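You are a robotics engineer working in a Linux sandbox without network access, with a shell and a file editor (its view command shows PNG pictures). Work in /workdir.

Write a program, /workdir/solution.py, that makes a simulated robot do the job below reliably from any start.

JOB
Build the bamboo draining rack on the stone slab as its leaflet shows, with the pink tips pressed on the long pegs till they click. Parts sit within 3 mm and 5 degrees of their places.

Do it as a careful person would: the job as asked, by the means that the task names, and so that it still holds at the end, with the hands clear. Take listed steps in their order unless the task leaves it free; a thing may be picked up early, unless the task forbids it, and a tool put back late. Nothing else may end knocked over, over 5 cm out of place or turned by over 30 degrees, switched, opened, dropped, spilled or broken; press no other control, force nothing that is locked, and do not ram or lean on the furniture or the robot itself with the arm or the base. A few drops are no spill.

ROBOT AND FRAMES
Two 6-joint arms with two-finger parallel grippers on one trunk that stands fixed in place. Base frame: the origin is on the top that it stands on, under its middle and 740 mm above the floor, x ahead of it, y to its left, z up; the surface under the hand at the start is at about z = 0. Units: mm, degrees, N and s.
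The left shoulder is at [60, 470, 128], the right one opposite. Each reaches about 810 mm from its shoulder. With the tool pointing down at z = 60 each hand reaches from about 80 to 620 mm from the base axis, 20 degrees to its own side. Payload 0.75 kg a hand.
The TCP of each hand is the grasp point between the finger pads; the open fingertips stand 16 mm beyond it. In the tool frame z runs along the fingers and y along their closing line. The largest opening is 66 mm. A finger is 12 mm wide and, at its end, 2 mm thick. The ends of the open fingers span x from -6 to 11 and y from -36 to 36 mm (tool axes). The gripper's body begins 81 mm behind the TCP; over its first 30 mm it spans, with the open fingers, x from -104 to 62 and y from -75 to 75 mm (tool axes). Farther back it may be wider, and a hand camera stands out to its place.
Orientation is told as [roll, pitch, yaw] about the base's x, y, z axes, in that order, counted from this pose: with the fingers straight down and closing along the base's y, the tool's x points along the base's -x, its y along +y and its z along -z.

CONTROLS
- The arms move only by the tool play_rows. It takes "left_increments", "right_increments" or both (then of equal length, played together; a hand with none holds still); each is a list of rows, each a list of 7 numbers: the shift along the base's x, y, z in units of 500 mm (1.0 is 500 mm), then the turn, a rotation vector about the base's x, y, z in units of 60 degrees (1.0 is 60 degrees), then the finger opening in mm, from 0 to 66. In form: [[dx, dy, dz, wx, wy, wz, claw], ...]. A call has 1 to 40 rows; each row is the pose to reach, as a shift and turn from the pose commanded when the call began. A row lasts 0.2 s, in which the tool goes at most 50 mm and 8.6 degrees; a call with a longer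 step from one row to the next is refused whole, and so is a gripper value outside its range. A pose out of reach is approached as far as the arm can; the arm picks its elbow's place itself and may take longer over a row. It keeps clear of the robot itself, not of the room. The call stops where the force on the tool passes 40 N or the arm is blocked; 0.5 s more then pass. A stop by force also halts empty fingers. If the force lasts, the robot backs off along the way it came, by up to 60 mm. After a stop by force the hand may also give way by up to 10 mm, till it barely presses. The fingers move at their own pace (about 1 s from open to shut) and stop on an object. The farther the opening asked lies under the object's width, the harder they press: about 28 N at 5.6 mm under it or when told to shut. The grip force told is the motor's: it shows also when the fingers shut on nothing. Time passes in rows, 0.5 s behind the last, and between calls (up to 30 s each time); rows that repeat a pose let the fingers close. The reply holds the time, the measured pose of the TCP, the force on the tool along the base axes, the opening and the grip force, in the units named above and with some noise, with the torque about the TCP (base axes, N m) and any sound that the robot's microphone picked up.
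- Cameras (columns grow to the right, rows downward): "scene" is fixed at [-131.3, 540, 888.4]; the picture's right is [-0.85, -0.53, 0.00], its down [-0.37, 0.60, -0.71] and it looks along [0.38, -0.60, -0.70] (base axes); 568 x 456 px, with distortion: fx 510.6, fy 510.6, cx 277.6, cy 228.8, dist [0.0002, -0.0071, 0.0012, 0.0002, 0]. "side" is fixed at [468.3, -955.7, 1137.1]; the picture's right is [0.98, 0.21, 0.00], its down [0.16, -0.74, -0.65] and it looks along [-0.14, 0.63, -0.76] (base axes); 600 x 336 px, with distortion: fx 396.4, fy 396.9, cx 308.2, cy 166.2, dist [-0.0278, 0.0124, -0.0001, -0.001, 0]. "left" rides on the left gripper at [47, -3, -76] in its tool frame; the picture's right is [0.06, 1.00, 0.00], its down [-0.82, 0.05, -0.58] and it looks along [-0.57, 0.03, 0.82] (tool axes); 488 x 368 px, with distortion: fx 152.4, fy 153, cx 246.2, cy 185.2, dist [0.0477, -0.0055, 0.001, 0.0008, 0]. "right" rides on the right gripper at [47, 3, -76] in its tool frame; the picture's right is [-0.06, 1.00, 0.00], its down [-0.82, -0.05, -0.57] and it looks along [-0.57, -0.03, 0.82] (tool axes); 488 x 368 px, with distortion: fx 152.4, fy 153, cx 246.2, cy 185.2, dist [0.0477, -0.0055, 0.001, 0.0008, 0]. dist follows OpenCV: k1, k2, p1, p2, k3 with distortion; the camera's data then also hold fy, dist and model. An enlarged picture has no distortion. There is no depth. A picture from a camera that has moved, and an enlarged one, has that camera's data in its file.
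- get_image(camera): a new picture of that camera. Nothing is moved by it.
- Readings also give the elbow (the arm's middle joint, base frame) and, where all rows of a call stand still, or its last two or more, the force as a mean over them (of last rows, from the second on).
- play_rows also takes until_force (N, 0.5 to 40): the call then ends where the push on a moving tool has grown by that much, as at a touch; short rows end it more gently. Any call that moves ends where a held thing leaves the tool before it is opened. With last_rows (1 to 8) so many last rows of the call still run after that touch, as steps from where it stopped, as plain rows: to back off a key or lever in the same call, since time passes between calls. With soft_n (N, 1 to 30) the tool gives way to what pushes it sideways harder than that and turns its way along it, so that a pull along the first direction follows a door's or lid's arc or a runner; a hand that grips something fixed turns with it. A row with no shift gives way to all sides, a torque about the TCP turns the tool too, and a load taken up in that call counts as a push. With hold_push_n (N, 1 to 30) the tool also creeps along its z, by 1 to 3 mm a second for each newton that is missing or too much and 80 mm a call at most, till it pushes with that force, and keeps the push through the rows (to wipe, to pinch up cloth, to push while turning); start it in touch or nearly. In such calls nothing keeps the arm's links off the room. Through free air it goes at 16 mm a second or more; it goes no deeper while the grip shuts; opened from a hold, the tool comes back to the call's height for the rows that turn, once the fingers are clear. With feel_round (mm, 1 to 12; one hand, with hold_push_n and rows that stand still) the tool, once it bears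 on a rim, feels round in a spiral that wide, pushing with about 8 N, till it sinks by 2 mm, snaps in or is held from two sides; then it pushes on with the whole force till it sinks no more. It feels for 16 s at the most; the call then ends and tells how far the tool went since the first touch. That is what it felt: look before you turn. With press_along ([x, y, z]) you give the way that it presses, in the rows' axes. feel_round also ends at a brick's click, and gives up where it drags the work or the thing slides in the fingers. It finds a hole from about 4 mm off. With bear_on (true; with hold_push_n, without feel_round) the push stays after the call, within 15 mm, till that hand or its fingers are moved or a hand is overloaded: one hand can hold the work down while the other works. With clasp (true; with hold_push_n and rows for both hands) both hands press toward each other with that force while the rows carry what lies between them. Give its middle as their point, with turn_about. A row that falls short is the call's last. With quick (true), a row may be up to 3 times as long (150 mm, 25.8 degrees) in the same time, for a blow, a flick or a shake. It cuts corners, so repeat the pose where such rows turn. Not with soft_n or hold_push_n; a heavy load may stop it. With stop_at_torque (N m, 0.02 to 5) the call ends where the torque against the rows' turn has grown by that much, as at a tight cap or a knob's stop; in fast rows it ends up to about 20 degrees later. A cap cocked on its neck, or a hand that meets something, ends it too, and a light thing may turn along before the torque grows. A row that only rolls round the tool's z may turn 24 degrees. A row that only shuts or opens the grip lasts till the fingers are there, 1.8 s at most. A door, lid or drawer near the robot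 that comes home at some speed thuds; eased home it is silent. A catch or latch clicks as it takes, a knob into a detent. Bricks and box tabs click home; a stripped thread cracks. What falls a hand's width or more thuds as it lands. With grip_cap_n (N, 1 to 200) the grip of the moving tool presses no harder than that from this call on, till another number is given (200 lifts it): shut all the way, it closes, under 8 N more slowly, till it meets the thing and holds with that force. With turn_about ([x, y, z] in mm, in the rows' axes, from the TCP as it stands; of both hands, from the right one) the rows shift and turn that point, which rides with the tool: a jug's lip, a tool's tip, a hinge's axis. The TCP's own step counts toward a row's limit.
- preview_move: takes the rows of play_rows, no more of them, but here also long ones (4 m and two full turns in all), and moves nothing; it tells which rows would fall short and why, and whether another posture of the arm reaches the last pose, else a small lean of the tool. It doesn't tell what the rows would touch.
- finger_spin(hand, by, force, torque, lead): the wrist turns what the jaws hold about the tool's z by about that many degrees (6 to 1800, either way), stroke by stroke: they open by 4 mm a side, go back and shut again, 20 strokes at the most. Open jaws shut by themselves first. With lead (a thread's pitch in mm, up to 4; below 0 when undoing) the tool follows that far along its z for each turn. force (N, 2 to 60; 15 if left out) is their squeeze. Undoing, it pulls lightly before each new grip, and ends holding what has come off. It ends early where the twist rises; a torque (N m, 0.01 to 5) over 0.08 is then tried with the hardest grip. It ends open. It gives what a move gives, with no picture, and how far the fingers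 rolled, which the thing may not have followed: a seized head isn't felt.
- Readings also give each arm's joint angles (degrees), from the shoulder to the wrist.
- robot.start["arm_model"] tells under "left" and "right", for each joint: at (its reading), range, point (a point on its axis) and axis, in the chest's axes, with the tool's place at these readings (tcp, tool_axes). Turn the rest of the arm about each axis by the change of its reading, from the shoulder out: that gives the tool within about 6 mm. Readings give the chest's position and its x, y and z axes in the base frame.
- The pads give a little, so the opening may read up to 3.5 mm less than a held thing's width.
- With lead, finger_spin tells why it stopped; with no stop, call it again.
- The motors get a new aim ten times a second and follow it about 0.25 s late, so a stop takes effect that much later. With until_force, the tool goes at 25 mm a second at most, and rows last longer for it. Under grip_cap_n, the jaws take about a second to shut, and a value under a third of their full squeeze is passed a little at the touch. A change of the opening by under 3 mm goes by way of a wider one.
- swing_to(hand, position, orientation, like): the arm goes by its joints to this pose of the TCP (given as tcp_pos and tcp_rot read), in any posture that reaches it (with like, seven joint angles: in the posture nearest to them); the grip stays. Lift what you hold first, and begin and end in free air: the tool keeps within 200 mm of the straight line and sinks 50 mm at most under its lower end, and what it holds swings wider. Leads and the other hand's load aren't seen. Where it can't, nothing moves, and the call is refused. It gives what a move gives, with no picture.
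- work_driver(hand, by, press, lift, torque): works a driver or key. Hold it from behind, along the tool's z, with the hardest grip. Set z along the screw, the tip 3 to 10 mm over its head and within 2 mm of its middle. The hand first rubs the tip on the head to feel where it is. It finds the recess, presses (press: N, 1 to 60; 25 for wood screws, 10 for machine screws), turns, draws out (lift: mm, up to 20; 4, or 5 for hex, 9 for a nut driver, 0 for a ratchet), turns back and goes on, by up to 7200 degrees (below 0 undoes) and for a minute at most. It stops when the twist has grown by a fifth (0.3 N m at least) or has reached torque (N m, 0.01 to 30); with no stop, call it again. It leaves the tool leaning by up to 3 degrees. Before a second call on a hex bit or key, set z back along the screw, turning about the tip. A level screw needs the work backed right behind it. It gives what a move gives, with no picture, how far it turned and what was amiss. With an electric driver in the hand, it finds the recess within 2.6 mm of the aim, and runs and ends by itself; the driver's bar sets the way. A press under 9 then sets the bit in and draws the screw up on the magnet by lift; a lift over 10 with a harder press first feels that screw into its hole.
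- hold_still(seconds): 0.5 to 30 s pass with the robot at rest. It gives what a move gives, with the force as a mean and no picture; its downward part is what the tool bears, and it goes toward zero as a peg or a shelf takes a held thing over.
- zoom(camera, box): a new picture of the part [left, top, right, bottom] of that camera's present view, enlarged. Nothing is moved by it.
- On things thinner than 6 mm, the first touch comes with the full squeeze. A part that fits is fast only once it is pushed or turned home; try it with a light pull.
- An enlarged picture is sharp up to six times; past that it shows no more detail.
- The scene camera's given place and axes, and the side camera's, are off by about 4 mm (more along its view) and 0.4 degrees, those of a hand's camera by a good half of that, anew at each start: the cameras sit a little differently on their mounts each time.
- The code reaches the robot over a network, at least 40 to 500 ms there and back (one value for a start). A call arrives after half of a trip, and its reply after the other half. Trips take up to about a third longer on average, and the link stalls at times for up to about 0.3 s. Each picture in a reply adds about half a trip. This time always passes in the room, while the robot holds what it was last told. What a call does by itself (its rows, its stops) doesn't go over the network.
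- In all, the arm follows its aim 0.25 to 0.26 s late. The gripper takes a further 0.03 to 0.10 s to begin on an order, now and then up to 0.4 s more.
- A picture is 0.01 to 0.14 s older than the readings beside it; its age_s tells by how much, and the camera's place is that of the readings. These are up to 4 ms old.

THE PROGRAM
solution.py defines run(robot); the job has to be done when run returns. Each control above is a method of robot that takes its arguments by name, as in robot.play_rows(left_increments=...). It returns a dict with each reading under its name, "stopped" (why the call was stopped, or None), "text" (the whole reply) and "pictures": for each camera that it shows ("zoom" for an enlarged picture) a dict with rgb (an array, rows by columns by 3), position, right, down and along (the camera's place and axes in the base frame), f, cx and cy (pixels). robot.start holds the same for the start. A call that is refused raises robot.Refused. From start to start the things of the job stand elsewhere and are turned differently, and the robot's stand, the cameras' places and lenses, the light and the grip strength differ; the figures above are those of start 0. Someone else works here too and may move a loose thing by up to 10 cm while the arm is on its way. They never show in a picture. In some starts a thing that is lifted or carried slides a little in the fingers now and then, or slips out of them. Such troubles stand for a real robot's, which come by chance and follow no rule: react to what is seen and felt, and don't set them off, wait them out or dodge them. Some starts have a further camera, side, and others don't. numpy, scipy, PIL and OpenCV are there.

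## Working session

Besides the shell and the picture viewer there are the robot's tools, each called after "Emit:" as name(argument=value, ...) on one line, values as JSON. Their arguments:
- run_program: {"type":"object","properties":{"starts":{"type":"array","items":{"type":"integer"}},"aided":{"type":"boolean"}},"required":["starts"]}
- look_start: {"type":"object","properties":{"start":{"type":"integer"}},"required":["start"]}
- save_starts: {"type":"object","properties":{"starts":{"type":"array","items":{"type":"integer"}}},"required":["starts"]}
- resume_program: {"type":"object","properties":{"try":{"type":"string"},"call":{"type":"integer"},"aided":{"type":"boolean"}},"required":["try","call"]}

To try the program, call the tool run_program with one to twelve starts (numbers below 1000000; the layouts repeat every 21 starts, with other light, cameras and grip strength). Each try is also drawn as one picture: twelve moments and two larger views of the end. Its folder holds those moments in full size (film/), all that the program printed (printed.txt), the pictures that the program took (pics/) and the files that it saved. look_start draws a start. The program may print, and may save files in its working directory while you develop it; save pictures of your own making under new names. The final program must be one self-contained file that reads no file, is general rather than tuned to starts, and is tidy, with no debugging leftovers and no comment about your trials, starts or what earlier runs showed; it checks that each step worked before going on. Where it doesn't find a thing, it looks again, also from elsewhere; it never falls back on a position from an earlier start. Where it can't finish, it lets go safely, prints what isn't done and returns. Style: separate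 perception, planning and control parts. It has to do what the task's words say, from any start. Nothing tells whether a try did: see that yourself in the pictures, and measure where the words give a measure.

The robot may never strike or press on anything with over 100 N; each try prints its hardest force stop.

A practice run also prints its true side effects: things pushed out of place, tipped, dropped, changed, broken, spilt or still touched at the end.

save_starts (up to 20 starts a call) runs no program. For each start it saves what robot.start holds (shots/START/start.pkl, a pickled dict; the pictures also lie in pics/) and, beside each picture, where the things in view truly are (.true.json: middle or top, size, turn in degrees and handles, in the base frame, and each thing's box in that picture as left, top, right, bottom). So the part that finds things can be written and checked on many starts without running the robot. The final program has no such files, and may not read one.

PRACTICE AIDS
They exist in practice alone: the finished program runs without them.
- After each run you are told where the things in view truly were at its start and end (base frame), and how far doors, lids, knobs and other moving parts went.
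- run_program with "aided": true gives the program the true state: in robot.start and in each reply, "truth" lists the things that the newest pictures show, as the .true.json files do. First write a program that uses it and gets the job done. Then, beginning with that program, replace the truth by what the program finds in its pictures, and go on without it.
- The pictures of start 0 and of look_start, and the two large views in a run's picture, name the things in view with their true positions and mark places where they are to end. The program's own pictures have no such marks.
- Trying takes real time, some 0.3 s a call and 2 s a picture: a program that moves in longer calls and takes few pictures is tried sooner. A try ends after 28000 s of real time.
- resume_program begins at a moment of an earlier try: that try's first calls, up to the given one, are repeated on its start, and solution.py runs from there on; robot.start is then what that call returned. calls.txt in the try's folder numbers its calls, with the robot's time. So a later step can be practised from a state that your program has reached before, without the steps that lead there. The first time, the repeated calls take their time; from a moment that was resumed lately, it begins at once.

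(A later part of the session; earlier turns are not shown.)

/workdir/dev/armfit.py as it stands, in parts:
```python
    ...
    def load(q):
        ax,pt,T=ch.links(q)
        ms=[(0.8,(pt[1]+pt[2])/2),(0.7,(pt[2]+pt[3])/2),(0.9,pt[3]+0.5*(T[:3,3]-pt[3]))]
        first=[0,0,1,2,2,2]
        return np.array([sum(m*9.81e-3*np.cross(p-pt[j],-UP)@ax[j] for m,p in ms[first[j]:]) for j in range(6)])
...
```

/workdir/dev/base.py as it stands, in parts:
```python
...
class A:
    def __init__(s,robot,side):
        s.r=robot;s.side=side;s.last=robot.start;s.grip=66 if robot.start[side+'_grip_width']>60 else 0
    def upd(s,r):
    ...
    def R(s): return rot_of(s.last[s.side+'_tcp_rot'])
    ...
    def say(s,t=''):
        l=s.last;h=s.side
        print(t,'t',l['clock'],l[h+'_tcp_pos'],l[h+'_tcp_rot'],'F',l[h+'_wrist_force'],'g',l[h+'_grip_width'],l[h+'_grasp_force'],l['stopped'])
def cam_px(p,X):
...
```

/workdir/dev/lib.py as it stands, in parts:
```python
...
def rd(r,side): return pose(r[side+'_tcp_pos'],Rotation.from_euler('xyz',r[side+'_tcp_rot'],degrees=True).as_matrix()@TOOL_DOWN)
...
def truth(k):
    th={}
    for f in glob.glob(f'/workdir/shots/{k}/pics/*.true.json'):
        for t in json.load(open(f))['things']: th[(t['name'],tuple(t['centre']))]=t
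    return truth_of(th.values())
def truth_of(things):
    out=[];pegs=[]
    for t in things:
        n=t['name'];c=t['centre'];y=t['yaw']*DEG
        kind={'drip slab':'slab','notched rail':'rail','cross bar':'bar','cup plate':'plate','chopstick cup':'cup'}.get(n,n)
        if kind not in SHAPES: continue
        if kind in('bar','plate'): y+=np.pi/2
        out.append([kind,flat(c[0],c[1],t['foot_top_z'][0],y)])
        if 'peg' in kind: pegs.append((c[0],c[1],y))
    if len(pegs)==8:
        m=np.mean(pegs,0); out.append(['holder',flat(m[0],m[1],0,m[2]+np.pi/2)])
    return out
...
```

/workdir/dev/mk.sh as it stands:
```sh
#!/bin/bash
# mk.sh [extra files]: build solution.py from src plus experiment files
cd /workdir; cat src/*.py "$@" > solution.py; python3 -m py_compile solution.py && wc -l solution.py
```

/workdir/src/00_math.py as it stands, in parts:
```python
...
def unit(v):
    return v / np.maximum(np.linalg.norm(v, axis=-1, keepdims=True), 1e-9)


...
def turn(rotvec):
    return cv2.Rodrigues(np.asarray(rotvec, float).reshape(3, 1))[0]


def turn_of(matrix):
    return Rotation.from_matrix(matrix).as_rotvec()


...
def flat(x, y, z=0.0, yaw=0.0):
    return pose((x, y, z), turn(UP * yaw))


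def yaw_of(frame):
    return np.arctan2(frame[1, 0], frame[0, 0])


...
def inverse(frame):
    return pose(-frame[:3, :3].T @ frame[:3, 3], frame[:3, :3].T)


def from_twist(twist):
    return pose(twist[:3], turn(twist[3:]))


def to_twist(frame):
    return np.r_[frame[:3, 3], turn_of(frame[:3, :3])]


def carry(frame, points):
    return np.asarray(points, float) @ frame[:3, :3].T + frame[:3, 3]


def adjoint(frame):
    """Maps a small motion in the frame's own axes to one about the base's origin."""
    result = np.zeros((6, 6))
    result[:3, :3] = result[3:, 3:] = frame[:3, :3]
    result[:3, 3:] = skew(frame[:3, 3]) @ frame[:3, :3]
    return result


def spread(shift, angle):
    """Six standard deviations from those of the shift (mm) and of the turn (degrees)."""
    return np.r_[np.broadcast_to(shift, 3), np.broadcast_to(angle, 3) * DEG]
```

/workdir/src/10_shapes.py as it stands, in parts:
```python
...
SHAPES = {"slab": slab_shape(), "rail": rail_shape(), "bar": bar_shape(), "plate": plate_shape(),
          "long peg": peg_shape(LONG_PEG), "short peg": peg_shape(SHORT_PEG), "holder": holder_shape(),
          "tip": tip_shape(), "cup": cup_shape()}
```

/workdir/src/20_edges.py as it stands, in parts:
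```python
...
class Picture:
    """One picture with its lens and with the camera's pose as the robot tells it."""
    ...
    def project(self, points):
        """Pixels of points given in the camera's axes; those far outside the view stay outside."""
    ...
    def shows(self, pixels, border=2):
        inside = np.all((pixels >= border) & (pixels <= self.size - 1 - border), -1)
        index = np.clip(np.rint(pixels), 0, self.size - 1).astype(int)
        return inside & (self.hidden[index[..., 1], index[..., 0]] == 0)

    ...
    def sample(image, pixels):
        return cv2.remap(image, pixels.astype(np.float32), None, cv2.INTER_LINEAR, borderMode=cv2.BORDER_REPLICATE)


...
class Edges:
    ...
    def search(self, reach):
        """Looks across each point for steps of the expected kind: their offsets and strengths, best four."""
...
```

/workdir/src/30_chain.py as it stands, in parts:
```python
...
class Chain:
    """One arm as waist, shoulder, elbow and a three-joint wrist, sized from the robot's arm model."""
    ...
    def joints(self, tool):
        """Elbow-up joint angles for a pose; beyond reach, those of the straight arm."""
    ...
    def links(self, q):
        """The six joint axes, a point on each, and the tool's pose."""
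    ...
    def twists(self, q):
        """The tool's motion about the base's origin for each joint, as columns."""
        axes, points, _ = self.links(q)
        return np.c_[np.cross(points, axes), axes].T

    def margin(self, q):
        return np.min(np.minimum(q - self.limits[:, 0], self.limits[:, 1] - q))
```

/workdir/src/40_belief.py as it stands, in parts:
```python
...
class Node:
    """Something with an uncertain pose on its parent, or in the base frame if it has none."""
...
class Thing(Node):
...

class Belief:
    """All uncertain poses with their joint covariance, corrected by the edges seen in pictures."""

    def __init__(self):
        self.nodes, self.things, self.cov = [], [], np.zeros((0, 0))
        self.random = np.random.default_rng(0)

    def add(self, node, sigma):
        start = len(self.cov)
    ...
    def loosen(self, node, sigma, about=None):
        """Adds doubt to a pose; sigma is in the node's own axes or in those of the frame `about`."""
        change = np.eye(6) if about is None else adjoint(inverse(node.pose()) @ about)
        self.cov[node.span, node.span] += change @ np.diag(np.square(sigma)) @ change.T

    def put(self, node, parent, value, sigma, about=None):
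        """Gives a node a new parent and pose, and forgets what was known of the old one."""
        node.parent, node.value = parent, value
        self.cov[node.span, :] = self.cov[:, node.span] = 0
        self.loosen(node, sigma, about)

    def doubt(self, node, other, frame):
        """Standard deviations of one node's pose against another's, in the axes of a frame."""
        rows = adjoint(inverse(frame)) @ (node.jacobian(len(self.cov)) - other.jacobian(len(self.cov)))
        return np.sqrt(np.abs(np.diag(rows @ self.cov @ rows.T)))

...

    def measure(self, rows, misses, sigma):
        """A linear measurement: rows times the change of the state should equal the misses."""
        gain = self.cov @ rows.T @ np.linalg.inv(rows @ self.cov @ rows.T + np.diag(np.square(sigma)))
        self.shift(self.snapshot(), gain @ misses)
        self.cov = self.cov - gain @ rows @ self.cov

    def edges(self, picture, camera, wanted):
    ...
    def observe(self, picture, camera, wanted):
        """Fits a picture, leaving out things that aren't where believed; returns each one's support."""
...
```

View /tmp/m.png

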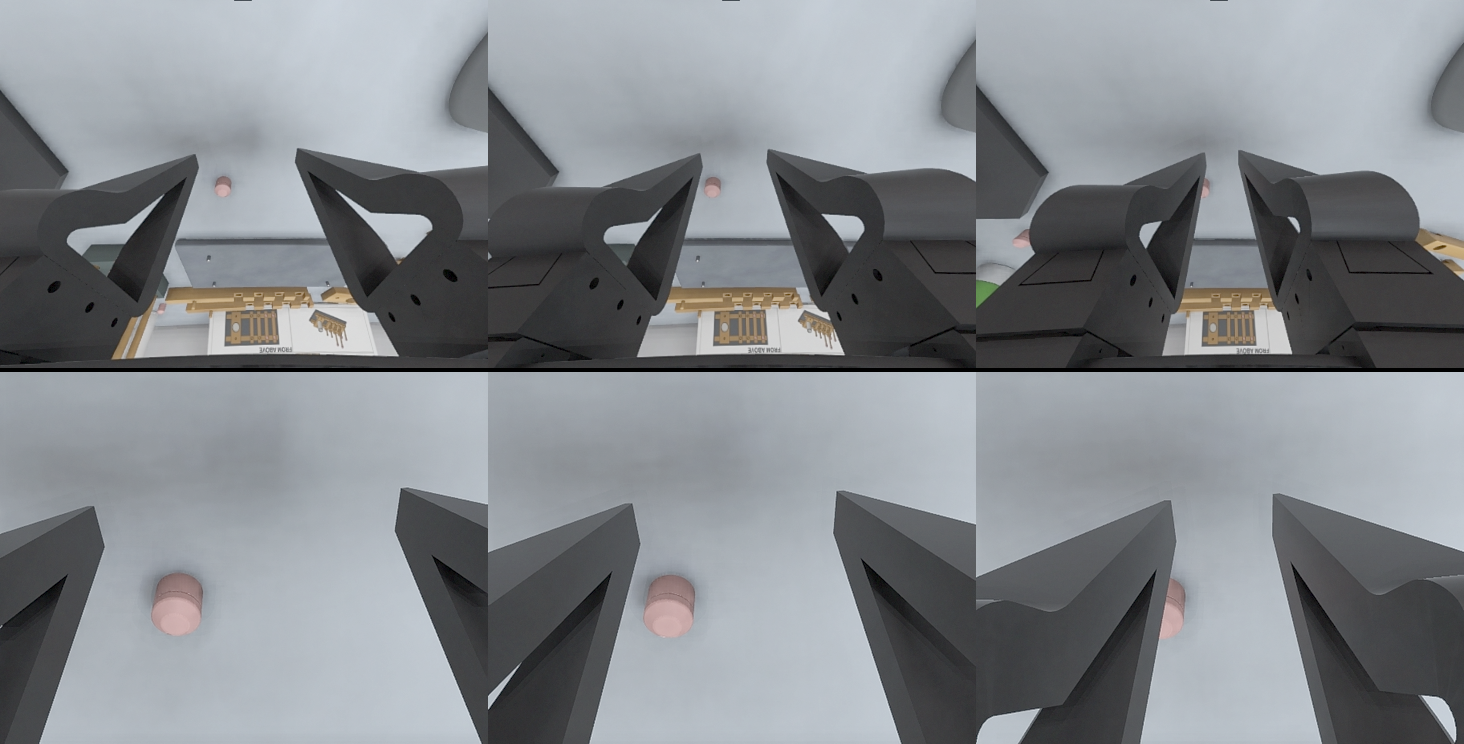

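```bash
cd /workdir; python3 - <<'E'
import re
s=open('src/40_belief.py').read()
new='''class Linkage(Node):
    """An arm's true tool pose from its read one, by the errors of its stand, its joints' zeros and their sag."""

    size = 15
    SIGMA = np.r_[spread(1.0, 0.15), np.array([0.4, 0.8, 0.8, 1.5, 1.5, 2.5, 0.06, 0.15, 0.25]) * DEG]

    def __init__(self, chain, read):
        super().__init__(np.r_[np.zeros(14), 0.45 * DEG])
        self.chain = chain
        self.follow(read)

    def follow(self, read):
        self.q = self.chain.joints(read)
        self.effect = self.effect_at(self.q)

    def effect_at(self, q):
        return np.c_[np.eye(6), np.diag(self.chain.weights(q))[:, (1, 2, 4)]]

    def stand(self):
        foot = pose(self.chain.shoulder)
        return foot @ from_twist(self.value[:6]) @ inverse(foot)

    def pose(self):
        return self.stand() @ self.chain.tool(self.q + self.effect @ self.value[6:])

    def joints_for(self, tool):
        """The joint readings at which the tool truly has this pose."""
        q = self.chain.joints(inverse(self.stand()) @ tool)
        return q - self.effect_at(q) @ self.value[6:]

    def shifted(self, value, change):
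        return value + change

    def jacobian(self, count):
        result = np.zeros((6, count))
        result[:, self.span] = np.c_[adjoint(pose(self.chain.shoulder)), self.chain.twists(self.q) @ self.effect]
        return result


class Belief:'''
s=s.replace('class Belief:',new)
s=s.replace('''    def put(self, node,''','''    def fade(self, node, share, sigma):
        """Lets a small, changing error keep only a share of its value and take up new doubt."""
        node.value = from_twist(share * to_twist(node.value))
        self.cov[node.span, :] *= share
        self.cov[:, node.span] *= share
        self.loosen(node, np.sqrt(1 - share ** 2) * sigma)

    def put(self, node,''')
open('src/40_belief.py','w').write(s)
s=open('src/30_chain.py').read()
s=s.replace('''    def margin(self''','''    def weights(self, q):
        """The torque (N m) that the links' rough weights put on each joint."""
        axes, points, tool = self.links(q)
        middles = (points[1:4] + np.vstack([points[2:4], tool[:3, 3]])) / 2
        moments = np.cross(middles - points[:, None], -UP) * np.array([0.008, 0.007, 0.009])[:, None]
        beyond = np.arange(3) >= np.array([0, 0, 1, 2, 2, 2])[:, None]
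        return np.einsum("jl,jlc,jc->j", beyond, moments, axes)

    def margin(self''')
open('src/30_chain.py','w').write(s)
E
cat > dev/cal.py <<'E'
exec(open('/workdir/dev/lib.py').read())
res={}
for k in (5,13):
    L=pickle.load(open(f'runs/008_start{k}/log.pkl','rb')); S=L[0][1]
    P=[e for e in L if e[0]=='pic' and not e[1].startswith('left')]
    Xs=[inverse(rd(e[2],'right'))@Picture(e[3]).told for e in P if e[3]['f']<200]
    tw=np.array([to_twist(inverse(Xs[0])@x) for x in Xs]); print('X noise',tw.std(0)/spread(1,1)); X=Xs[0]@from_twist(tw.mean(0)); print(X.round(4))
    B=Belief()
    for kind,T in truth(k):
        B.add(Thing(kind,T),spread([.3,.3,.01],[.01,.01,.3]) if 'peg' not in kind else spread([.3,.3,.01],[1,1,.01]))
    ch=Chain(S['arm_model']['right'],np.array(S['chest position']))
    link=B.add(Linkage(ch,rd(S,'right')),Linkage.SIGMA); SL=spread(.3,.07)
    hand=B.add(Node(np.eye(4),link),SL); cam=B.add(Node(X,hand),spread([1.3,1.3,3.5],.3))
    last=None
    for e in P:
        if e[1]!='pose': continue
        p=Picture(e[3]); dark=(p.smooth.max(2)<(42 if p.focal[0]<200 else 52)).astype(np.uint8)
        p.hidden=cv2.dilate(cv2.morphologyEx(dark,cv2.MORPH_OPEN,np.ones((5,5),np.uint8)),np.ones((7,7),np.uint8))
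        if p.focal[0]<200: p.hidden[150:]=1
        else: p.hidden[270:]=1
        link.follow(p.told@inverse(X))
        if e[2]['clock']!=last: B.fade(hand,.3,SL)
        last=e[2]['clock']; before=hand.pose()
        sup=B.observe(p,cam,list(B.things))
        if p.focal[0]<200: print(to_twist(inverse(before)@hand.pose())/spread(1,1),to_twist(hand.value)/spread(1,1),' '.join(f'{t.kind[0]}{v:.1f}' for t,v in sup.items()))
    sd=np.sqrt(np.diag(B.cov))
    print(link.value[:6]/spread(1,1),link.value[6:]/DEG); print('cam',to_twist(inverse(X)@cam.value)/spread(1,1),sd[cam.span]/spread(1,1))
    res[k]=cam.value
pickle.dump(res,open('/tmp/cams.pkl','wb'))
E
python3 dev/cal.py
```

```text
X noise [0.19 0.14 0.2  0.03 0.04 0.03]
[[ -0.06  -0.82  -0.57  46.9 ]
 [  1.    -0.05  -0.03   2.71]
 [  0.    -0.57   0.82 -76.15]
 [  0.     0.     0.     1.  ]]
[-5.04  3.07  1.57  1.15 -3.01 -3.83] [ 0.04  0.05  0.    0.01 -0.01 -0.  ] s1.0 b1.0 b0.9 b1.0 l1.0 l1.0 l1.0 s1.0 s0.9 h1.0
[-0.34  1.59 -2.    0.19  0.19 -0.09] [-0.02  0.02 -0.07  0.    0.01 -0.03] s1.0 r1.0 r0.8
[ 0.27 -0.49  0.48 -0.03 -0.05 -0.06] [ 0.04 -0.11 -0.03  0.01  0.   -0.03] s1.0 r0.9 r0.9
[-0.4  -0.21  0.29  0.07  0.06  0.02] [-0.11 -0.12  0.01  0.03  0.01  0.  ] s1.0 b0.9 b1.0
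[ 0.76 -0.58  1.02  0.15  0.1  -0.26] [-0.04 -0.09 -0.14  0.06  0.02 -0.04] s1.0 r1.0 r0.4 b0.9 b0.9 p0.9
[ 0.03  0.14 -0.08 -0.03  0.01  0.04] [ 0.04  0.07 -0.04  0.    0.01  0.01] s1.0 b1.0 b0.9
[-0.54  0.38 -0.02 -0.06 -0.14  0.02] [-0.13  0.21  0.11 -0.   -0.04  0.01] s1.0 b1.0 b1.0 b0.9
[-0.04  0.04 -0.14  0.14  0.09  0.05] [-0.02  0.04 -0.17  0.05  0.03  0.03] s1.0 l1.0 l0.8 l1.0 l1.0 s0.7 s0.7 s0.9 h0.9
[ 0.31  0.3  -0.22  0.01  0.03  0.03] [ 0.24  0.1  -0.15  0.02  0.02  0.01] s0.1 r0.9 b1.0 b1.0 p0.7
[ 0.17 -0.03  0.06 -0.01 -0.04  0.05] [ 0.18 -0.02 -0.05 -0.   -0.01  0.04] s0.1 r1.0 r1.0 b0.9 b0.9 b1.0 p1.0
[-0.01  0.12  0.16 -0.   -0.   -0.  ] [ 0.04  0.07  0.11 -0.   -0.01  0.01] s1.0 b0.9 b0.7
[-2.26  2.68  0.17 -0.11 -0.2   0.12] [ 0.89  0.05  0.45 -3.24 -1.23 -2.7   0.02 -0.05  0.12]
cam [-0.1   1.2  -2.66 -0.01  0.12 -0.  ] [0.3  0.29 0.33 0.05 0.17 0.24]
X noise [0.22 0.24 0.2  0.08 0.04 0.04]
[[ -0.06  -0.82  -0.57  47.01]
 [  1.    -0.05  -0.03   2.83]
 [ -0.    -0.57   0.82 -76.3 ]
 [  0.     0.     0.     1.  ]]
[-2.52 -0.52  2.74  0.79  0.18 -3.  ] [-0.03  0.01 -0.01  0.    0.01 -0.  ] s1.0 b1.0 l1.0 l1.0 l1.0 s1.0 s0.9 h0.9
[ 1.28  0.7  -0.82  0.16  0.18  0.01] [ 0.    0.05 -0.04  0.    0.01 -0.01] s1.0 r1.0 r0.8
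[-0.58 -0.06 -0.51 -0.07  0.06 -0.09] [-0.03 -0.   -0.07 -0.    0.   -0.02] s1.0 r0.9 r1.0 b1.0
[ 0.02  0.09 -0.14  0.01 -0.   -0.  ] [ 0.01  0.05 -0.11  0.01 -0.   -0.  ] s1.0 r1.0 r1.0 b1.0
[ 0.07  0.11 -0.35  0.01 -0.01  0.01] [ 0.04  0.08 -0.27  0.    0.    0.  ] s1.0 r1.0 r1.0 b1.0
[ 0.06  0.1  -0.24  0.01 -0.01  0.01] [ 0.06  0.09 -0.26  0.01  0.    0.01] s1.0 r1.0 r1.0 b1.0
[-0.06  0.19 -0.22  0.01 -0.02 -0.  ] [-0.04  0.16 -0.19  0.01 -0.01  0.  ] s1.0 r1.0 r1.0 b1.0
[-0.02  0.15 -0.18  0.03 -0.02 -0.  ] [-0.05  0.16 -0.17  0.02 -0.01 -0.  ] s1.0 r1.0 r1.0 b1.0
[ 0.06  0.14 -0.21  0.02  0.    0.  ] [ 0.03  0.13 -0.17  0.02  0.   -0.  ] s1.0 r0.9 r1.0 b1.0
[-0.56  0.82 -0.71  0.04 -0.05  0.04] [-0.15  0.21 -0.13 -0.02  0.01  0.02] s1.0 r1.0 r0.9 b1.0
[-0.12  0.19 -0.39 -0.01  0.   -0.01] [-0.06  0.12  0.11 -0.02 -0.   -0.  ] s1.0
[ 0.69 -0.02 -0.2   0.08  0.18  0.01] [ 0.08  0.5  -0.22 -0.76  0.71 -2.94 -0.03 -0.01  0.45]
cam [0.72 0.55 2.25 0.2  0.24 0.09] [0.3  0.88 1.24 0.05 0.17 0.24]
```

```bash
cd /workdir; cat > /tmp/a.py <<'E'
exec(open('/workdir/dev/lib.py').read())
for k in (13,):
  L=pickle.load(open(f'runs/008_start{k}/log.pkl','rb'))
  for e in L:
    if e[0]=='right': r=e[3]; print(r['clock'],r['right_tcp_pos'],r['right_tcp_rot'],r['right_joint angles'],r['stopped'])
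print(L[0][1]['left_tcp_pos'],[e[3]['left_tcp_pos'] for e in L if e[0]=='left'])
E
python3 /tmp/a.py | cut -c1-260
```

```text
3.8 [278.6, -203.9, 275.3] [-0.6, 0.0, 0.0] [50.8, -1.9, 0.0, 83.2, -0.3, 99.2, 50.8] None
5.6 [301.1, -141.7, 199.8] [-0.4, -0.1, 0.1] [53.8, 9.6, 0.0, 83.2, -0.2, 87.5, 53.7] None
10.0 [297.6, -134.8, 172.3] [1.7, -0.3, 90.0] [53.9, 11.1, 0.0, 86.4, 1.5, 83.3, -36.3] None
15.6 [300.7, -139.0, 167.8] [-0.1, -1.9, -132.2] [53.8, 11.6, 0.0, 86.5, 0.3, 83.7, -174.1] None
17.3 [299.8, -140.3, 167.8] [-0.1, -2.3, -132.2] [53.8, 11.6, 0.0, 86.5, 0.3, 84.1, -174.1] None
18.9 [298.7, -139.3, 167.7] [0.4, -2.3, -131.7] [54.3, 11.6, 0.0, 86.5, -0.1, 84.1, -174.1] None
20.5 [298.5, -139.0, 167.2] [0.4, -2.3, -131.7] [54.3, 11.7, 0.0, 86.5, -0.1, 84.1, -174.1] None
22.2 [297.3, -136.5, 167.4] [0.8, -1.9, -131.0] [54.9, 11.7, 0.0, 86.5, -0.6, 83.8, -174.1] None
23.8 [297.3, -136.4, 167.3] [0.9, -1.9, -131.0] [54.9, 11.7, 0.0, 86.5, -0.7, 83.8, -174.1] None
25.5 [295.1, -134.2, 164.8] [1.1, -2.2, -130.5] [55.4, 12.1, 0.0, 86.4, -0.8, 83.7, -174.1] None
31.3 [300.4, -19.9, 108.0] [0.8, 2.5, 91.7] [62.1, 35.0, 0.0, 61.0, -0.6, 86.5, -29.5] None
35.9 [327.2, -136.0, 95.7] [-2.3, 0.2, 0.5] [51.9, 18.3, 0.0, 90.9, -1.3, 72.7, 51.8] None
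38.5 [204.9, -200.3, 207.0] [0.4, -0.9, -0.6] [62.1, -10.3, 0.0, 105.5, -0.6, 84.1, 62.7] None
40.7 [58.5, -200.4, 65.4] [1.0, -0.6, -0.2] [90.8, -7.9, 0.0, 132.0, -0.7, 54.9, 91.4] None
42.4 [58.5, -200.8, 64.7] [1.0, -0.6, -0.2] [90.8, -7.9, 0.0, 132.1, -0.7, 54.7, 91.4] None
45.0 [58.1, -201.5, 63.5] [0.6, -0.6, -0.2] [90.8, -7.7, 0.0, 132.2, -0.7, 54.9, 91.4] None
47.7 [58.0, -201.7, 63.3] [0.6, -0.6, -0.2] [90.8, -7.7, 0.0, 132.2, -0.7, 54.9, 91.4] None
50.4 [58.0, -201.9, 63.0] [0.6, -0.6, -0.2] [90.9, -7.6, 0.0, 132.2, -0.7, 54.9, 91.4] None
53.4 [58.0, -202.2, 63.1] [0.5, -0.6, -0.1] [90.9, -7.6, 0.0, 132.3, -0.7, 54.9, 91.4] None
56.0 [58.0, -202.5, 63.0] [0.4, -0.6, -0.1] [90.9, -7.6, 0.0, 132.3, -0.7, 55.0, 91.4] None
58.9 [57.9, -202.7, 63.0] [0.3, -0.6, -0.1] [90.9, -7.6, 0.0, 132.2, -0.7, 55.1, 91.4] None
61.9 [197.0, -298.1, 247.8] [-0.1, 0.7, 0.3] [50.9, -25.9, 0.0, 111.4, 0.5, 95.1, 50.6] None
[394.1, 468.8, 201.7] [[302.1, 382.0, 277.5], [249.6, 299.8, 207.6], [119.7, 258.7, 90.0], [119.6, 259.0, 89.8], [119.5, 259.7, 89.3], [119.2, 259.9, 89.0]]
```

```bash
cd /workdir; cat > dev/fing.py <<'E'
exec(open('/workdir/dev/lib.py').read())
from scipy.optimize import least_squares
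cams=pickle.load(open('/tmp/cams.pkl','rb')); C=cams[5]
L=pickle.load(open('runs/008_start5/log.pkl','rb'))
W=Picture([e[3] for e in L if e[0]=='pic' and e[1]=='grip66'][0])
obs={'A':[(66,-1,195,155),(66,1,297,148),(22,-1,228,153),(22,1,263,150)],
'B':[(66,-1,198,167),(66,1,295,161),(22,-1,229,166),(22,1,263,163)],
'C':[(66,-1,141,316),(66,1,366,311),(22,-1,198,311),(22,1,297,309)],
'D':[(66,-1,72,189),(66,1,421,172),(22,-1,147,184),(22,1,318,177)],
'E':[(22,-1,88,186),(22,1,398,171),(44,1,445,169)],
'F':[(22,-1,55,228),(22,1,443,212),(44,-1,4,230)],
'G':[(22,-1,60,252),(22,1,437,241)],
'H':[(66,-1,112,359),(66,1,396,357),(22,-1,187,356),(22,1,312,355)]}
def pt(X,g,s): return np.array(X)*[1,s,1]+[0,s*g/2,0]
P={}
for n,o in obs.items():
    f=lambda X:np.concatenate([W.project(carry(inverse(C),pt(X,g,s)))-(u,v) for g,s,u,v in o])
    r=least_squares(f,[0,5,-20]); P[n]=r.x; print(n,r.x,np.abs(r.fun).max().round(1))
# refine A,B, and far points on the inner and outer edge from zooms
def edge_pts(p,C,X,g):
    out=[]
    for s in(-1,1):
        for a,b,sg,lo,hi in((0,1,1,.15,.85),(1,2,1,.02,.35),(0,3,-1,.05,.6)):
            A,B=pt(X[a],g,s),pt(X[b],g,s)
            t=np.linspace(lo,hi,12)[:,None]; px=p.project(carry(inverse(C),A+t*(B-A)))
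            d=unit(px[-1]-px[0]); n=np.array([-d[1],d[0]])*sg*s
            out.append(np.c_[px,np.tile(n,(12,1))])
    return np.vstack(out)
def meas(p,e,R):
    off=np.arange(-R,R+.1,.25); g=p.smooth.mean(2)
    v=Picture.sample(g,e[:,None,:2]+off[:,None]*e[:,None,2:]); d=np.diff(v,axis=1)
    k=np.clip(cv2.blur(d,(5,1)).argmax(1),8,d.shape[1]-9); idx=k[:,None]+np.arange(-8,9); w=np.maximum(np.take_along_axis(d,idx,1),0)
    o=((off[:-1]+.125)[idx]*w**2).sum(1)/((w**2).sum(1)+1e-9)
    return e[:,:2]+o[:,None]*e[:,2:],(w.sum(1)>25)&p.shows(e[:,:2],8)
def zs(k,pre,side):
    L=pickle.load(open(f'runs/008_start{k}/log.pkl','rb'))
    return [(Picture(e[3]),e[2][side+'_grip_width'],float(e[1][4:]),inverse(rd(e[2],side))@Picture(e[3]).told) for e in L if e[0]=='pic' and e[1].startswith(pre) and e[3]['f']>200 and e[1]!='grip0']
Z=zs(5,'grip','right'); X=np.array([P[n] for n in 'ABCD'])
def camz(C,p):
    W0=[z for z in Z][0]
    return C
X0=X.copy()
for R in(8,4,3):
    M=[meas(p,edge_pts(p,C,X,g),R) for p,g,_,_ in Z]
    def f(x):
        r=[];Cc=C@from_twist(x[12:]*spread(1,1))
        for (p,g,_,_),(m,ok) in zip(Z,M):
            e=edge_pts(p,Cc,x[:12].reshape(4,3),g); r.append(((m-e[:,:2])*e[:,2:]).sum(1)*ok)
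        return np.r_[np.concatenate(r),(x[:12]-X0.ravel())*.05,x[12:]/[.3,.3,.3,.05,.17,.24]]
    r=least_squares(f,np.r_[X.ravel(),np.zeros(6)],loss='soft_l1',f_scale=.5); X=r.x[:12].reshape(4,3); print(X,r.x[12:],r.fun.std())
for k,pre,side in((5,'grip','right'),(13,'grip','right'),(5,'left','left'),(13,'left','left')):
    for p,g,g0,T in zs(k,pre,side):
        x=np.zeros(6)
        for R in(25,6,3):
            m,ok=meas(p,edge_pts(p,T@from_twist(x*spread(1,1)),X,g),R)
            def f(x):
                e=edge_pts(p,T@from_twist(x*spread(1,1)),X,g); return np.r_[((m-e[:,:2])*e[:,2:]).sum(1)*ok,x/[1.3,1.3,3.5,.3,.3,.3]]
            r=least_squares(f,x,loss='soft_l1',f_scale=.5);x=r.x
        print(k,side,g0,g,x,r.fun[:-6].std().round(2),ok.sum())
E
python3 dev/fing.py
```

```text
A [ 7.75  0.57 16.14] 0.8
B [-1.77  0.85 16.56] 0.8
C [-20.9    6.46 -58.76] 3.2
D [ 25.78  10.6  -45.86] 11.2
E [ 23.9   31.52 -42.14] 4.8
F [ 21.27  31.22 -54.6 ] 0.5
G [ 19.09  26.61 -59.66] 1.2
H [-17.98   6.66 -69.29] 1.9
[[  9.11  -0.08  15.17]
 [ -1.09  -0.25  14.59]
 [-27.27   7.18 -56.66]
 [ 18.59  30.73 -41.65]] [ 0.27 -0.01 -0.01 -0.   -0.15  0.12] 0.2817441024112055
[[  9.14  -0.09  15.14]
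 [ -1.1   -0.25  14.61]
 [-27.28   7.19 -56.66]
 [ 19.3   28.9  -42.15]] [ 0.24 -0.01 -0.01 -0.   -0.13  0.11] 0.2780213895938932
[[  9.13  -0.09  15.15]
 [ -1.09  -0.25  14.61]
 [-27.28   7.19 -56.66]
 [ 19.37  28.77 -42.19]] [ 0.26 -0.01 -0.01 -0.   -0.14  0.12] 0.2803254715351092
5 right 66.0 65.9 [ 0.09  1.36 -3.15 -0.03 -0.08  0.12] 0.09 60
5 right 55.0 54.9 [ 0.64  1.12 -2.89  0.01 -0.11  0.06] 0.11 64
5 right 44.0 43.7 [ 0.4   1.15 -2.03 -0.01 -0.08  0.14] 0.12 68
5 right 33.0 33.0 [ 0.3   1.16 -2.72 -0.03 -0.09  0.12] 0.14 72
5 right 22.0 22.0 [ 0.22  1.06 -2.48 -0.11 -0.06  0.11] 0.16 72
5 right 12.0 12.2 [ 0.35  1.46 -3.67 -0.16  0.01  0.09] 0.19 72
13 right 66.0 66.1 [ 0.62 -0.75  3.62  0.15 -0.09  0.35] 0.13 58
13 right 55.0 55.3 [ 0.8  -0.97  3.22  0.23 -0.13  0.37] 0.15 62
13 right 44.0 44.0 [ 0.84 -1.05  3.82  0.26 -0.13  0.41] 0.14 65
13 right 33.0 33.1 [ 0.76 -1.    3.77  0.22 -0.11  0.45] 0.15 69
13 right 22.0 21.9 [ 0.81 -0.99  4.58  0.12 -0.05  0.37] 0.2 72
13 right 12.0 12.3 [ 0.65 -0.4   2.1   0.08  0.01  0.35] 0.22 72
5 left 66.0 65.8 [ 1.   -1.27  3.16  0.01  0.25  0.03] 0.12 57
5 left 44.0 44.2 [ 0.79 -0.98  2.72 -0.05  0.25  0.03] 0.1 65
5 left 22.0 21.9 [ 0.99 -1.63  3.65 -0.27  0.14 -0.03] 0.19 72
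13 left 66.0 65.9 [ 1.06 -0.33 -0.38  0.01  0.28 -0.16] 0.1 59
13 left 44.0 43.8 [ 1.17 -0.07  0.14 -0.    0.34 -0.13] 0.12 67
13 left 22.0 22.0 [ 1.45 -0.34  0.07 -0.2   0.21 -0.15] 0.19 71
```

```bash
cd /workdir
python3 - <<'E'
s=open('/workdir/src/40_belief.py').read()
s=s.replace('''    def measure(self, rows, misses, sigma):
        """A linear measurement: rows times the change of the state should equal the misses."""
''','''    def measure(self, rows, misses, sigma):
        """A linear measurement: rows times the change of the state should equal the misses."""
''')
open('/workdir/src/40_belief.py','w').write(s)
E
cat > src/50_eyes.py <<'E'
# ======================================================================== perception: cameras

# A finger's outline as its hand's camera sees it, in tool axes, with y counted from the pad.
FINGER = np.array([(-27.3, 7.2, -56.7), (-1.1, -0.25, 14.6), (9.1, -0.1, 15.15), (19.4, 28.8, -42.2),
                   (24.5, 31.5, -42.5), (23.5, 32.5, -49), (21.3, 32, -54.6), (19, 28, -59.7), (5, 52, -75),
                   (-18, 52, -84), (-18, 6, -75)])
FINGERTIP_X, FINGERTIP_Z, WIDE_OPEN = 4.0, 15.2, 66.0


def finger_outline(opening, side):
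    return FINGER * (1, side, 1) + (0, side * opening / 2, 0)


class Eye:
    """A camera that stands fixed in the room."""

    def __init__(self, robot, belief, name, parent=None):
        self.robot, self.belief, self.name = robot, belief, name
        self.wide = Picture(robot.start["pictures"][name])
        self.node = self.mount(parent)

    def mount(self, parent):
        return self.belief.add(Node(self.wide.told), spread((3, 3, 6), 0.4))

    def pixels(self, points):
        seen = carry(inverse(self.node.pose()), points)
        return self.wide.project(seen[seen[:, 2] > 10])

    def box_round(self, points, most):
        """The part of the view that holds the points, enlarged by no more than `most`; None for all of it."""
        pixels, size = self.pixels(points), self.wide.size
        if not len(pixels):
            return None
        low, high = np.clip(pixels.min(0) - 6, 0, size), np.clip(pixels.max(0) + 6, 0, size)
        half = size / 2 * max(np.max((high - low) / size), 1 / most)
        if half[0] > 0.42 * size[0]:
            return None
        middle = np.clip((low + high) / 2, half, size - half)
        return [int(round(v)) for v in np.r_[middle - half, middle + half]]

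    def shot(self, box=None):
        if box is None:
            return Picture(self.robot.get_image(camera=self.name)["pictures"][self.name])
        return Picture(self.robot.zoom(camera=self.name, box=box)["pictures"]["zoom"])

    def observe(self, picture, things):
        return self.belief.observe(picture, self.node, list(things))


class HandEye(Eye):
    """The camera on a gripper, with the filter's nodes for that arm's true pose."""

    SLACK = spread(0.35, 0.08)

    def __init__(self, robot, belief, name, chain, read):
        self.linkage = belief.add(Linkage(chain, read), Linkage.SIGMA)
        self.hand = belief.add(Node(np.eye(4), self.linkage), self.SLACK)
        self.read, self.opening, self.readings = read, robot.start[name + "_grip_width"], 1
        super().__init__(robot, belief, name, self.hand)

    def mount(self, parent):
        self.told = inverse(self.read) @ self.wide.told
        return self.belief.add(Node(self.told, parent), spread((1.3, 1.3, 3.5), 0.3))

    def follow(self, read, opening):
        """Takes a new reading; the farther the hand went, the more its unmodelled error has changed."""
        way = np.linalg.norm(to_twist(inverse(self.read) @ read) * (1, 1, 1, 150, 150, 150))
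        self.belief.fade(self.hand, np.exp(-way / 150), self.SLACK)
        self.read, self.opening = read, opening
        self.linkage.follow(read)

    def shot(self, box=None):
        picture = super().shot(box)
        self.readings += 1
        drift = to_twist(inverse(self.read @ self.told) @ picture.told)
        self.told = self.told @ from_twist(np.clip(drift, -spread(0.4, 0.15), spread(0.4, 0.15)) / self.readings)
        self.linkage.follow(picture.told @ inverse(self.told))
        self.hide_fingers(picture)
        return picture

    def hide_fingers(self, picture):
        to_camera, steps = inverse(self.node.value), np.linspace(0, 1, 4, endpoint=False)[:, None, None]
        for side in (-1, 1):
            corners = finger_outline(self.opening, side)
            outline = (corners + steps * (np.roll(corners, -1, 0) - corners)).transpose(1, 0, 2).reshape(-1, 3)
            pixels = np.clip(picture.project(carry(to_camera, outline)), -9000, 9000)
            cv2.fillPoly(picture.hidden, [np.rint(pixels).astype(np.int32)], 1)
        picture.hidden[max(0, int(picture.centre[1] + 0.95 * picture.focal[1])):] = 1
        margin = 2 * int(1.5 + picture.focal[0] / 130) + 1
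        picture.hidden = cv2.dilate(picture.hidden, np.ones((margin, margin), np.uint8))

    def fingertip_edges(self, picture, side):
        """Points on a fingertip's outline in camera axes, their pixels and outward normals."""
        corners = carry(inverse(self.node.value), finger_outline(WIDE_OPEN, side))
        points, normals = [], []
        for first, shares in enumerate((np.linspace(0.65, 0.98, 12), np.linspace(0.15, 0.85, 6), np.linspace(0.05, 0.5, 12))):
            points.append(corners[first] + shares[:, None] * (corners[first + 1] - corners[first]))
            along = unit(np.diff(picture.project(points[-1][[0, -1]]), axis=0))[0]
            normals.append(np.tile(side * np.array([along[1], -along[0]]), (len(shares), 1)))
        return np.vstack(points), np.vstack(normals)

    def calibrate(self):
        """Corrects the camera's mount by the outlines of the wide open fingertips; True if they were made out."""
        corners = np.vstack([finger_outline(WIDE_OPEN, side)[1:3] for side in (-1, 1)])
        picture = self.shot(self.box_round(carry(self.hand.pose(), corners * (3, 1.4, 1)), 3))
        level, rows, misses = picture.tones[..., 0].copy(), [], []
        shifts = np.mgrid[-22:23, -22:23].reshape(2, -1).T
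        across = np.arange(-3, 3.1, 0.25)
        for side in (-1, 1):
            points, normals = self.fingertip_edges(picture, side)
            pixels, slopes = picture.slopes(points)
            outer, inner = (Picture.sample(level, pixels + shifts[:, None] + s * normals) for s in (1.5, -1.5))
            shift = shifts[np.argmax(np.minimum(outer - inner, 0.3).sum(1))]
            line = (pixels + shift)[:, None] + across[:, None] * normals[:, None]
            rise = np.diff(Picture.sample(picture.smooth.mean(2), line), axis=1)
            weight = np.maximum(rise, 0) ** 2 + 1e-9
            clear = (rise.sum(1) > 35) & np.all((pixels + shift > 4) & (pixels + shift < picture.size - 5), 1)
            if min(part.sum() for part in np.split(clear, (12, 18))) < 3:
                return False
            slope = np.einsum("ni,nij->nj", normals, slopes)
            rows.append(-np.c_[slope, np.cross(points, slope)][clear])
            misses.append((normals @ shift + weight @ (across[1:] - 0.125) / weight.sum(1))[clear])
        rows, misses = np.vstack(rows), np.concatenate(misses)
        rest = misses - rows @ np.linalg.lstsq(rows, misses, rcond=None)[0]
        if np.percentile(np.abs(rest), 80) > 0.6:
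            return False
        full = np.zeros((len(rows), len(self.belief.cov)))
        full[:, self.node.span] = rows
        self.belief.measure(full, misses, np.hypot(1.5, 5 * rest))
        return True


E
cat > src/70_arm.py <<'E'
# ======================================================================== control: one arm

FRICTION = np.array([0.27, 0.7, -0.6, 0.7, 0.3, 0.45]) * DEG
ROW_SHIFT, ROW_TURN, MOST_ROWS = 45.0, 8.0 * DEG, 40


class Trouble(Exception):
    """A step didn't work out."""


def reading(reply, side):
    rotation = Rotation.from_euler("xyz", reply[side + "_tcp_rot"], degrees=True).as_matrix()
    return pose(reply[side + "_tcp_pos"], rotation @ TOOL_DOWN)


def shaking(count, first, last):
    """Joint offsets that swing to and fro across the friction band, so that the joints follow their aim."""
    return (np.linspace(first, last, count) * (-1.0) ** np.arange(count))[:, None] * FRICTION


class Arm:
    """Drives one soft arm to true poses."""

    def __init__(self, robot, belief, side):
        self.robot, self.side = robot, side
        self.chain = Chain(robot.start["arm_model"][side], np.array(robot.start["chest position"]))
        self.command = reading(robot.start, side)
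        self.eye = HandEye(robot, belief, side, self.chain, self.command)
        self.hand, self.linkage = self.eye.hand, self.eye.linkage
        self.reply, self.grip, self.held = robot.start, WIDE_OPEN, None
        self.lag = np.zeros(6)

    def tool(self):
        return self.hand.pose()

    def width(self):
        return self.reply[self.side + "_grip_width"]

    def force(self):
        return np.array(self.reply.get(self.side + "_mean force", self.reply[self.side + "_wrist_force"]))

    def joints_for(self, tool):
        return self.linkage.joints_for(tool @ inverse(self.hand.value))

    def play(self, joints, **options):
        """Commands these joint readings, one a row, with further rows between those that lie far apart."""
        commands, last = [], self.chain.joints(self.command)
        for q in np.asarray(joints) + self.lag:
            step = to_twist(inverse(self.chain.tool(last)) @ self.chain.tool(q))
            count = int(max(np.linalg.norm(step[:3]) / ROW_SHIFT, np.linalg.norm(step[3:]) / ROW_TURN) * 1.05) + 1
            commands += [self.chain.tool(last + (q - last) * (i + 1) / count) for i in range(count)]
            last = q
        for start in range(0, len(commands), MOST_ROWS):
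            batch = commands[start:start + MOST_ROWS]
            rows = [np.r_[(c[:3, 3] - self.command[:3, 3]) / 500, turn_of(c[:3, :3] @ self.command[:3, :3].T) / (60 * DEG),
                          self.grip].tolist() for c in batch]
            self.reply = self.robot.play_rows(**{self.side + "_increments": rows}, **options)
            self.command = batch[-1]
            self.eye.follow(reading(self.reply, self.side), self.width())
            if self.reply["stopped"]:
                self.command = self.chain.tool(self.linkage.q + self.lag)
                raise Trouble(f"the {self.side} arm was stopped: {self.reply['stopped']}")

    def aim(self):
        return self.chain.joints(self.command) - self.lag

    def follow(self, tools, settle=False):
        """Goes through true poses; to settle, it shakes the friction out at the last and learns the sag there."""
        joints = np.array([self.joints_for(tool) for tool in tools])
        if settle:
            joints = np.vstack([joints, joints[-1] + shaking(10, 2.4, 0.9), joints[-1]])
        self.play(joints)
        if settle:
            self.lag = self.lag + np.clip(joints[-1] - self.linkage.q, -1.5 * DEG, 1.5 * DEG)

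    def set_grip(self, opening):
        self.grip = float(opening)
        self.play([self.aim()] * 3)


E
cat > dev/dbg.py <<'E'

import pickle,os,time
np.set_printoptions(precision=2,suppress=True,linewidth=170)
_LOG=open('log.txt','w',buffering=1); _N=[0]
def log(*a): print(*a,file=_LOG)
def tw(T): return to_twist(T)/spread(1,1)
def truth_of(things):
    out=[];pegs=[]
    for t in things:
        n=t['name'];c=t['centre'];y=t['yaw']*DEG
        kind={'drip slab':'slab','notched rail':'rail','cross bar':'bar','cup plate':'plate','chopstick cup':'cup'}.get(n,n)
        if kind not in SHAPES: continue
        if kind in('bar','plate'): y+=np.pi/2
        out.append([kind,flat(c[0],c[1],t['foot_top_z'][0],y)])
        if 'peg' in kind: pegs.append((c[0],c[1],y))
    if len(pegs)==8:
        m=np.mean(pegs,0); out.append(['holder',flat(m[0],m[1],0,m[2]+np.pi/2)])
    return out
_obs=Eye.observe
def _observe(self,picture,things,*a,**k):
    things=list(things); t=time.process_time(); r=_obs(self,picture,things,*a,**k); t=time.process_time()-t
    _N[0]+=1; k=1.3
    im=cv2.resize(picture.rgb,None,fx=k,fy=k,interpolation=cv2.INTER_CUBIC)
    m=cv2.resize(picture.hidden,None,fx=k,fy=k,interpolation=cv2.INTER_NEAREST)>0
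    im[m,2]=np.minimum(im[m,2].astype(int)+60,255)
    e=self.belief.edges(picture,self.node,things) if things else []
    if len(e):
        off,st=e.search(4); met=np.any((st>0)&(np.abs(off)<.4+2.2*e.noise[:,None]),1)
        for px,ok in zip(e.pixels,met): cv2.circle(im,tuple((((px+.5)*k-.5)*16).astype(int)),16,(0,255,0) if ok else (255,0,0),-1,cv2.LINE_AA,4)
    cv2.putText(im,str(_N[0]),(4,im.shape[0]-8),0,.6,(255,255,0))
    os.makedirs('ov',exist_ok=True); cv2.imwrite(f'ov/{_N[0]:03}.jpg',im[...,::-1])
    log(f'  look {_N[0]} {self.name} f{picture.focal[0]:.0f} {t:.2f}s',' '.join(f'{x.kind.replace(" ","")[:5]}:{v:.2f}' for x,v in r.items()))
    return r
Eye.observe=_observe
E
cat > dev/x3.py <<'E'

def line(arm,b,step=35):
    a=arm.tool(); qa,qb=arm.joints_for(a),arm.joints_for(b)
    n=int(max(np.linalg.norm(b[:3,3]-a[:3,3])/step,np.abs(qb-qa).max()/(7*DEG)))+1
    return [pose(a[:3,3]+(b[:3,3]-a[:3,3])*s,arm.chain.tool(qa+(qb-qa)*s)[:3,:3]) for s in np.linspace(0,1,n+1)[1:-1]]+[b]
def up(T,d): return pose(UP*d)@T
def over(arm,T,z):
    a=arm.tool(); arm.follow(line(arm,up(a,max(0,z-a[2,3])))); arm.follow(line(arm,up(T,max(0,z-T[2,3])))); arm.follow(line(arm,T),True)
def corners(t,r=None):
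    return carry(t.pose(),np.array(np.meshgrid(*zip(t.shape.low,t.shape.high))).reshape(3,-1).T)
def look(arm,B,at,most=3,wide=False):
    if wide: arm.eye.observe(arm.eye.shot(),B.things)
    return arm.eye.observe(arm.eye.shot(arm.eye.box_round(at,most)),B.things)
def near(T,r): return T[:3,3]+r*np.vstack([np.eye(3)[:2],-np.eye(3)[:2]])
def fine(arm,goal,tol=.5,n=4,point=np.zeros(3)):
    for i in range(n):
        arm.follow(line(arm,goal(),8),True); e=carry(arm.tool(),point)-carry(goal(),point); log('   fine',e,tw(inverse(goal())@arm.tool())[3:])
        if np.hypot(*e[:2])<tol and abs(e[2])<1: break
def pick(arm,B,t,G,op,z=150):
    arm.grip=op; H=t.shape.high[2]
    over(arm,up(t.pose()@G,40),z); look(arm,B,near(t.pose()@pose((0,0,H)),45),wide=True)
    fine(arm,lambda:up(t.pose()@G,15),1.5,1); fine(arm,lambda:t.pose()@G,.8,3)
    before=t.pose(); arm.set_grip(0); log(' gripped',arm.width(),arm.reply[arm.side+'_grasp_force'],arm.force(),tw(inverse(before@G)@arm.tool()))
    rel=inverse(arm.tool())@before
    B.put(t,arm.hand,rel,spread([1,1,1],1.5),arm.tool()); arm.held=t
    look(arm,B,near(arm.tool()@pose((20,0,20)),35)); log(' held',tw(t.value@G))
    arm.follow(line(arm,up(arm.tool(),40),8),True); B.loosen(t,spread(.5,1),arm.tool())
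    look(arm,B,near(arm.tool()@pose((20,0,20)),35),wide=True); log(' lifted',tw(t.value@G),arm.width(),arm.force())
def place(arm,B,t,base,S,depth,op,z=150,press=4):
    goal=lambda d:up(base.pose()@S,d)@inverse(t.value)
    err=lambda:tw(inverse(base.pose()@S)@t.pose())
    over(arm,goal(depth+15),z); B.loosen(t,spread(.3,.5),arm.tool()); look(arm,B,near(base.pose()@S,50),wide=True); log(' hover',err(),B.doubt(t,base,t.pose())/spread(1,1))
    fine(arm,lambda:goal(depth+3),1,1,t.value[:3,3]); look(arm,B,near(base.pose()@S,40)); log(' near',err(),B.doubt(t,base,t.pose())/spread(1,1))
    fine(arm,lambda:goal(depth+2),.4,4,t.value[:3,3])
    for d0,d1 in((depth+2,depth-4),(depth-4,-press),(-press,-press)):
        ds=np.linspace(d0,d1,14); arm.play(np.vstack([np.array([arm.joints_for(goal(d)) for d in ds])+shaking(14,2,1.8),[arm.joints_for(goal(d1))]*3])); log(' down',d1,err(),arm.force())
    B.loosen(t,spread(.7,.7),arm.tool()); look(arm,B,near(base.pose()@S,40)); log(' seen',err())
    arm.play([arm.joints_for(arm.tool())]*2); T=t.pose(); arm.set_grip(op); arm.held=None
    B.put(t,base,inverse(base.pose())@T,spread(1.5,1.5))
    arm.follow(line(arm,up(arm.tool(),45),10),True); look(arm,B,near(base.pose()@S,50),wide=True); log(' RESULT',t.kind,err(),B.doubt(t,base,t.pose())/spread(1,1))
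def grasp(x,z,yaw=0,tilt=0): return flat(x,0,z,yaw)@pose(rotation=turn((0,-tilt,0))@TOOL_DOWN)@pose((-FINGERTIP_X,0,-FINGERTIP_Z))
def run(robot):
    B=Belief(); R=Arm(robot,B,'right'); L=Arm(robot,B,'left')
    for kind,T in truth_of(robot.start['truth']): B.add(Thing(kind,T),spread([1,1,.01],[.01,.01,.7]) if 'peg' not in kind else spread([1,1,.01],[.5,.5,.01]))
    of=lambda k:[t for t in B.things if t.kind==k]; slab=of('slab')[0]
    over(R,pose((200,-220,250),TOOL_DOWN),250); log('cal',R.eye.calibrate(),tw(inverse(R.eye.told)@R.eye.node.value)); R.eye.observe(R.eye.shot(),B.things)
    over(L,pose((250,200,220),TOOL_DOWN),250); log('cal',L.eye.calibrate(),tw(inverse(L.eye.told)@L.eye.node.value)); L.eye.observe(L.eye.shot(),B.things)
    over(L,pose((250,350,250),TOOL_DOWN),250)
    rails=sorted(of('rail'),key=lambda t:t.pose()[0,3])
    for t,y in zip(rails,(-50,50)):
        log('RAIL'); pick(R,B,t,grasp(18,6,np.pi),44); place(R,B,t,slab,flat(0,y,14),8,40)
    over(R,pose((250,-300,250),TOOL_DOWN),250)
    bars=sorted(of('bar'),key=lambda t:np.hypot(t.pose()[0,3]-300,t.pose()[1,3]-100))
    for t,x in zip(bars[:2],NOTCHES):
        log('BAR')
        if np.cos(yaw_of(t.pose())+np.pi/4)<0: t.value=t.value@flat(0,0,0,np.pi)
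        pick(L,B,t,grasp(0,6),42,110); place(L,B,t,slab,flat(x,0,24,np.pi/2),14,36,110)
    over(L,pose((250,350,250),TOOL_DOWN),150)
    for t,(x,y) in zip(of('long peg'),((-135,-50),(-90,-50))):
        log('PEG'); t.value=flat(*t.pose()[:3,3],50*DEG)
        pick(R,B,t,grasp(0,95,0,20*DEG),32,200); place(R,B,t,slab,flat(x,y,22,150*DEG),22,30,220)
    print('done')
E
dev/mk.sh dev/dbg.py dev/x3.py
```

```text
1103 solution.py
```

Emit:
run_program(starts=[5], aided=true)

```text
start 5: the program ran to its end; ended at 465 s after 218 calls; force stops 0; side effects: none; picture: runs/009_start5/film.png
truly, at the start (base frame, mm): drip slab middle [300.0, -135.0, 11.0], turned -90.0 degrees; notched rail middle [418.0, -200.0, 19.0], turned -89.0 degrees; notched rail middle [484.0, -171.0, 19.0], turned -86.0 degrees; cross bar middle [216.0, 148.0, 10.0], turned -18.0 degrees; cross bar middle [282.0, 131.0, 10.0], turned -176.0 degrees; cross bar middle [52.0, 158.0, 10.0], turned 18.0 degrees; cross bar middle [358.0, 114.0, 10.0], turned 2.0 degrees; long peg middle [248.0, -361.0, 69.0], turned -91.0 degrees; long peg middle [289.0, -361.0, 69.0], turned -91.0 degrees; long peg middle [330.0, -362.0, 69.0], turned -91.0 degrees; long peg middle [371.0, -363.0, 69.0], turned -91.0 degrees; short peg middle [247.0, -405.0, 46.0], turned -91.0 degrees; short peg middle [288.0, -405.0, 46.0], turned -91.0 degrees; short peg middle [329.0, -406.0, 46.0], turned -91.0 degrees; short peg middle [370.0, -407.0, 46.0], turned -91.0 degrees; cup plate middle [457.0, 86.0, 7.0], turned -13.0 degrees
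truly, at the end (base frame, mm): drip slab middle [300.0, -135.0, 11.0], turned -90.0 degrees; notched rail middle [250.0, -135.0, 33.0], turned -90.0 degrees; notched rail middle [350.0, -135.0, 33.0], turned -90.0 degrees; cross bar middle [216.0, 148.0, 10.0], turned -18.0 degrees; cross bar middle [300.0, 0.0, 34.0], turned -90.0 degrees; cross bar middle [52.0, 158.0, 10.0], turned 18.0 degrees; cross bar middle [299.0, -45.0, 34.0], turned 90.0 degrees; long peg middle [250.0, 0.0, 83.0], turned -84.0 degrees; long peg middle [249.0, -46.0, 83.0], turned -83.0 degrees; long peg middle [316.0, -355.0, 69.0], turned -92.0 degrees; long peg middle [357.0, -355.0, 69.0], turned -92.0 degrees; short peg middle [237.0, -400.0, 46.0], turned -88.0 degrees; short peg middle [278.0, -402.0, 46.0], turned -88.0 degrees; cup plate middle [457.0, 86.0, 7.0], turned -13.0 degrees; chopstick cup middle [583.0, -448.0, 53.0], turned 85.0 degrees; peg tip middle [203.0, -449.0, 10.0], turned 138.0 degrees
done
```

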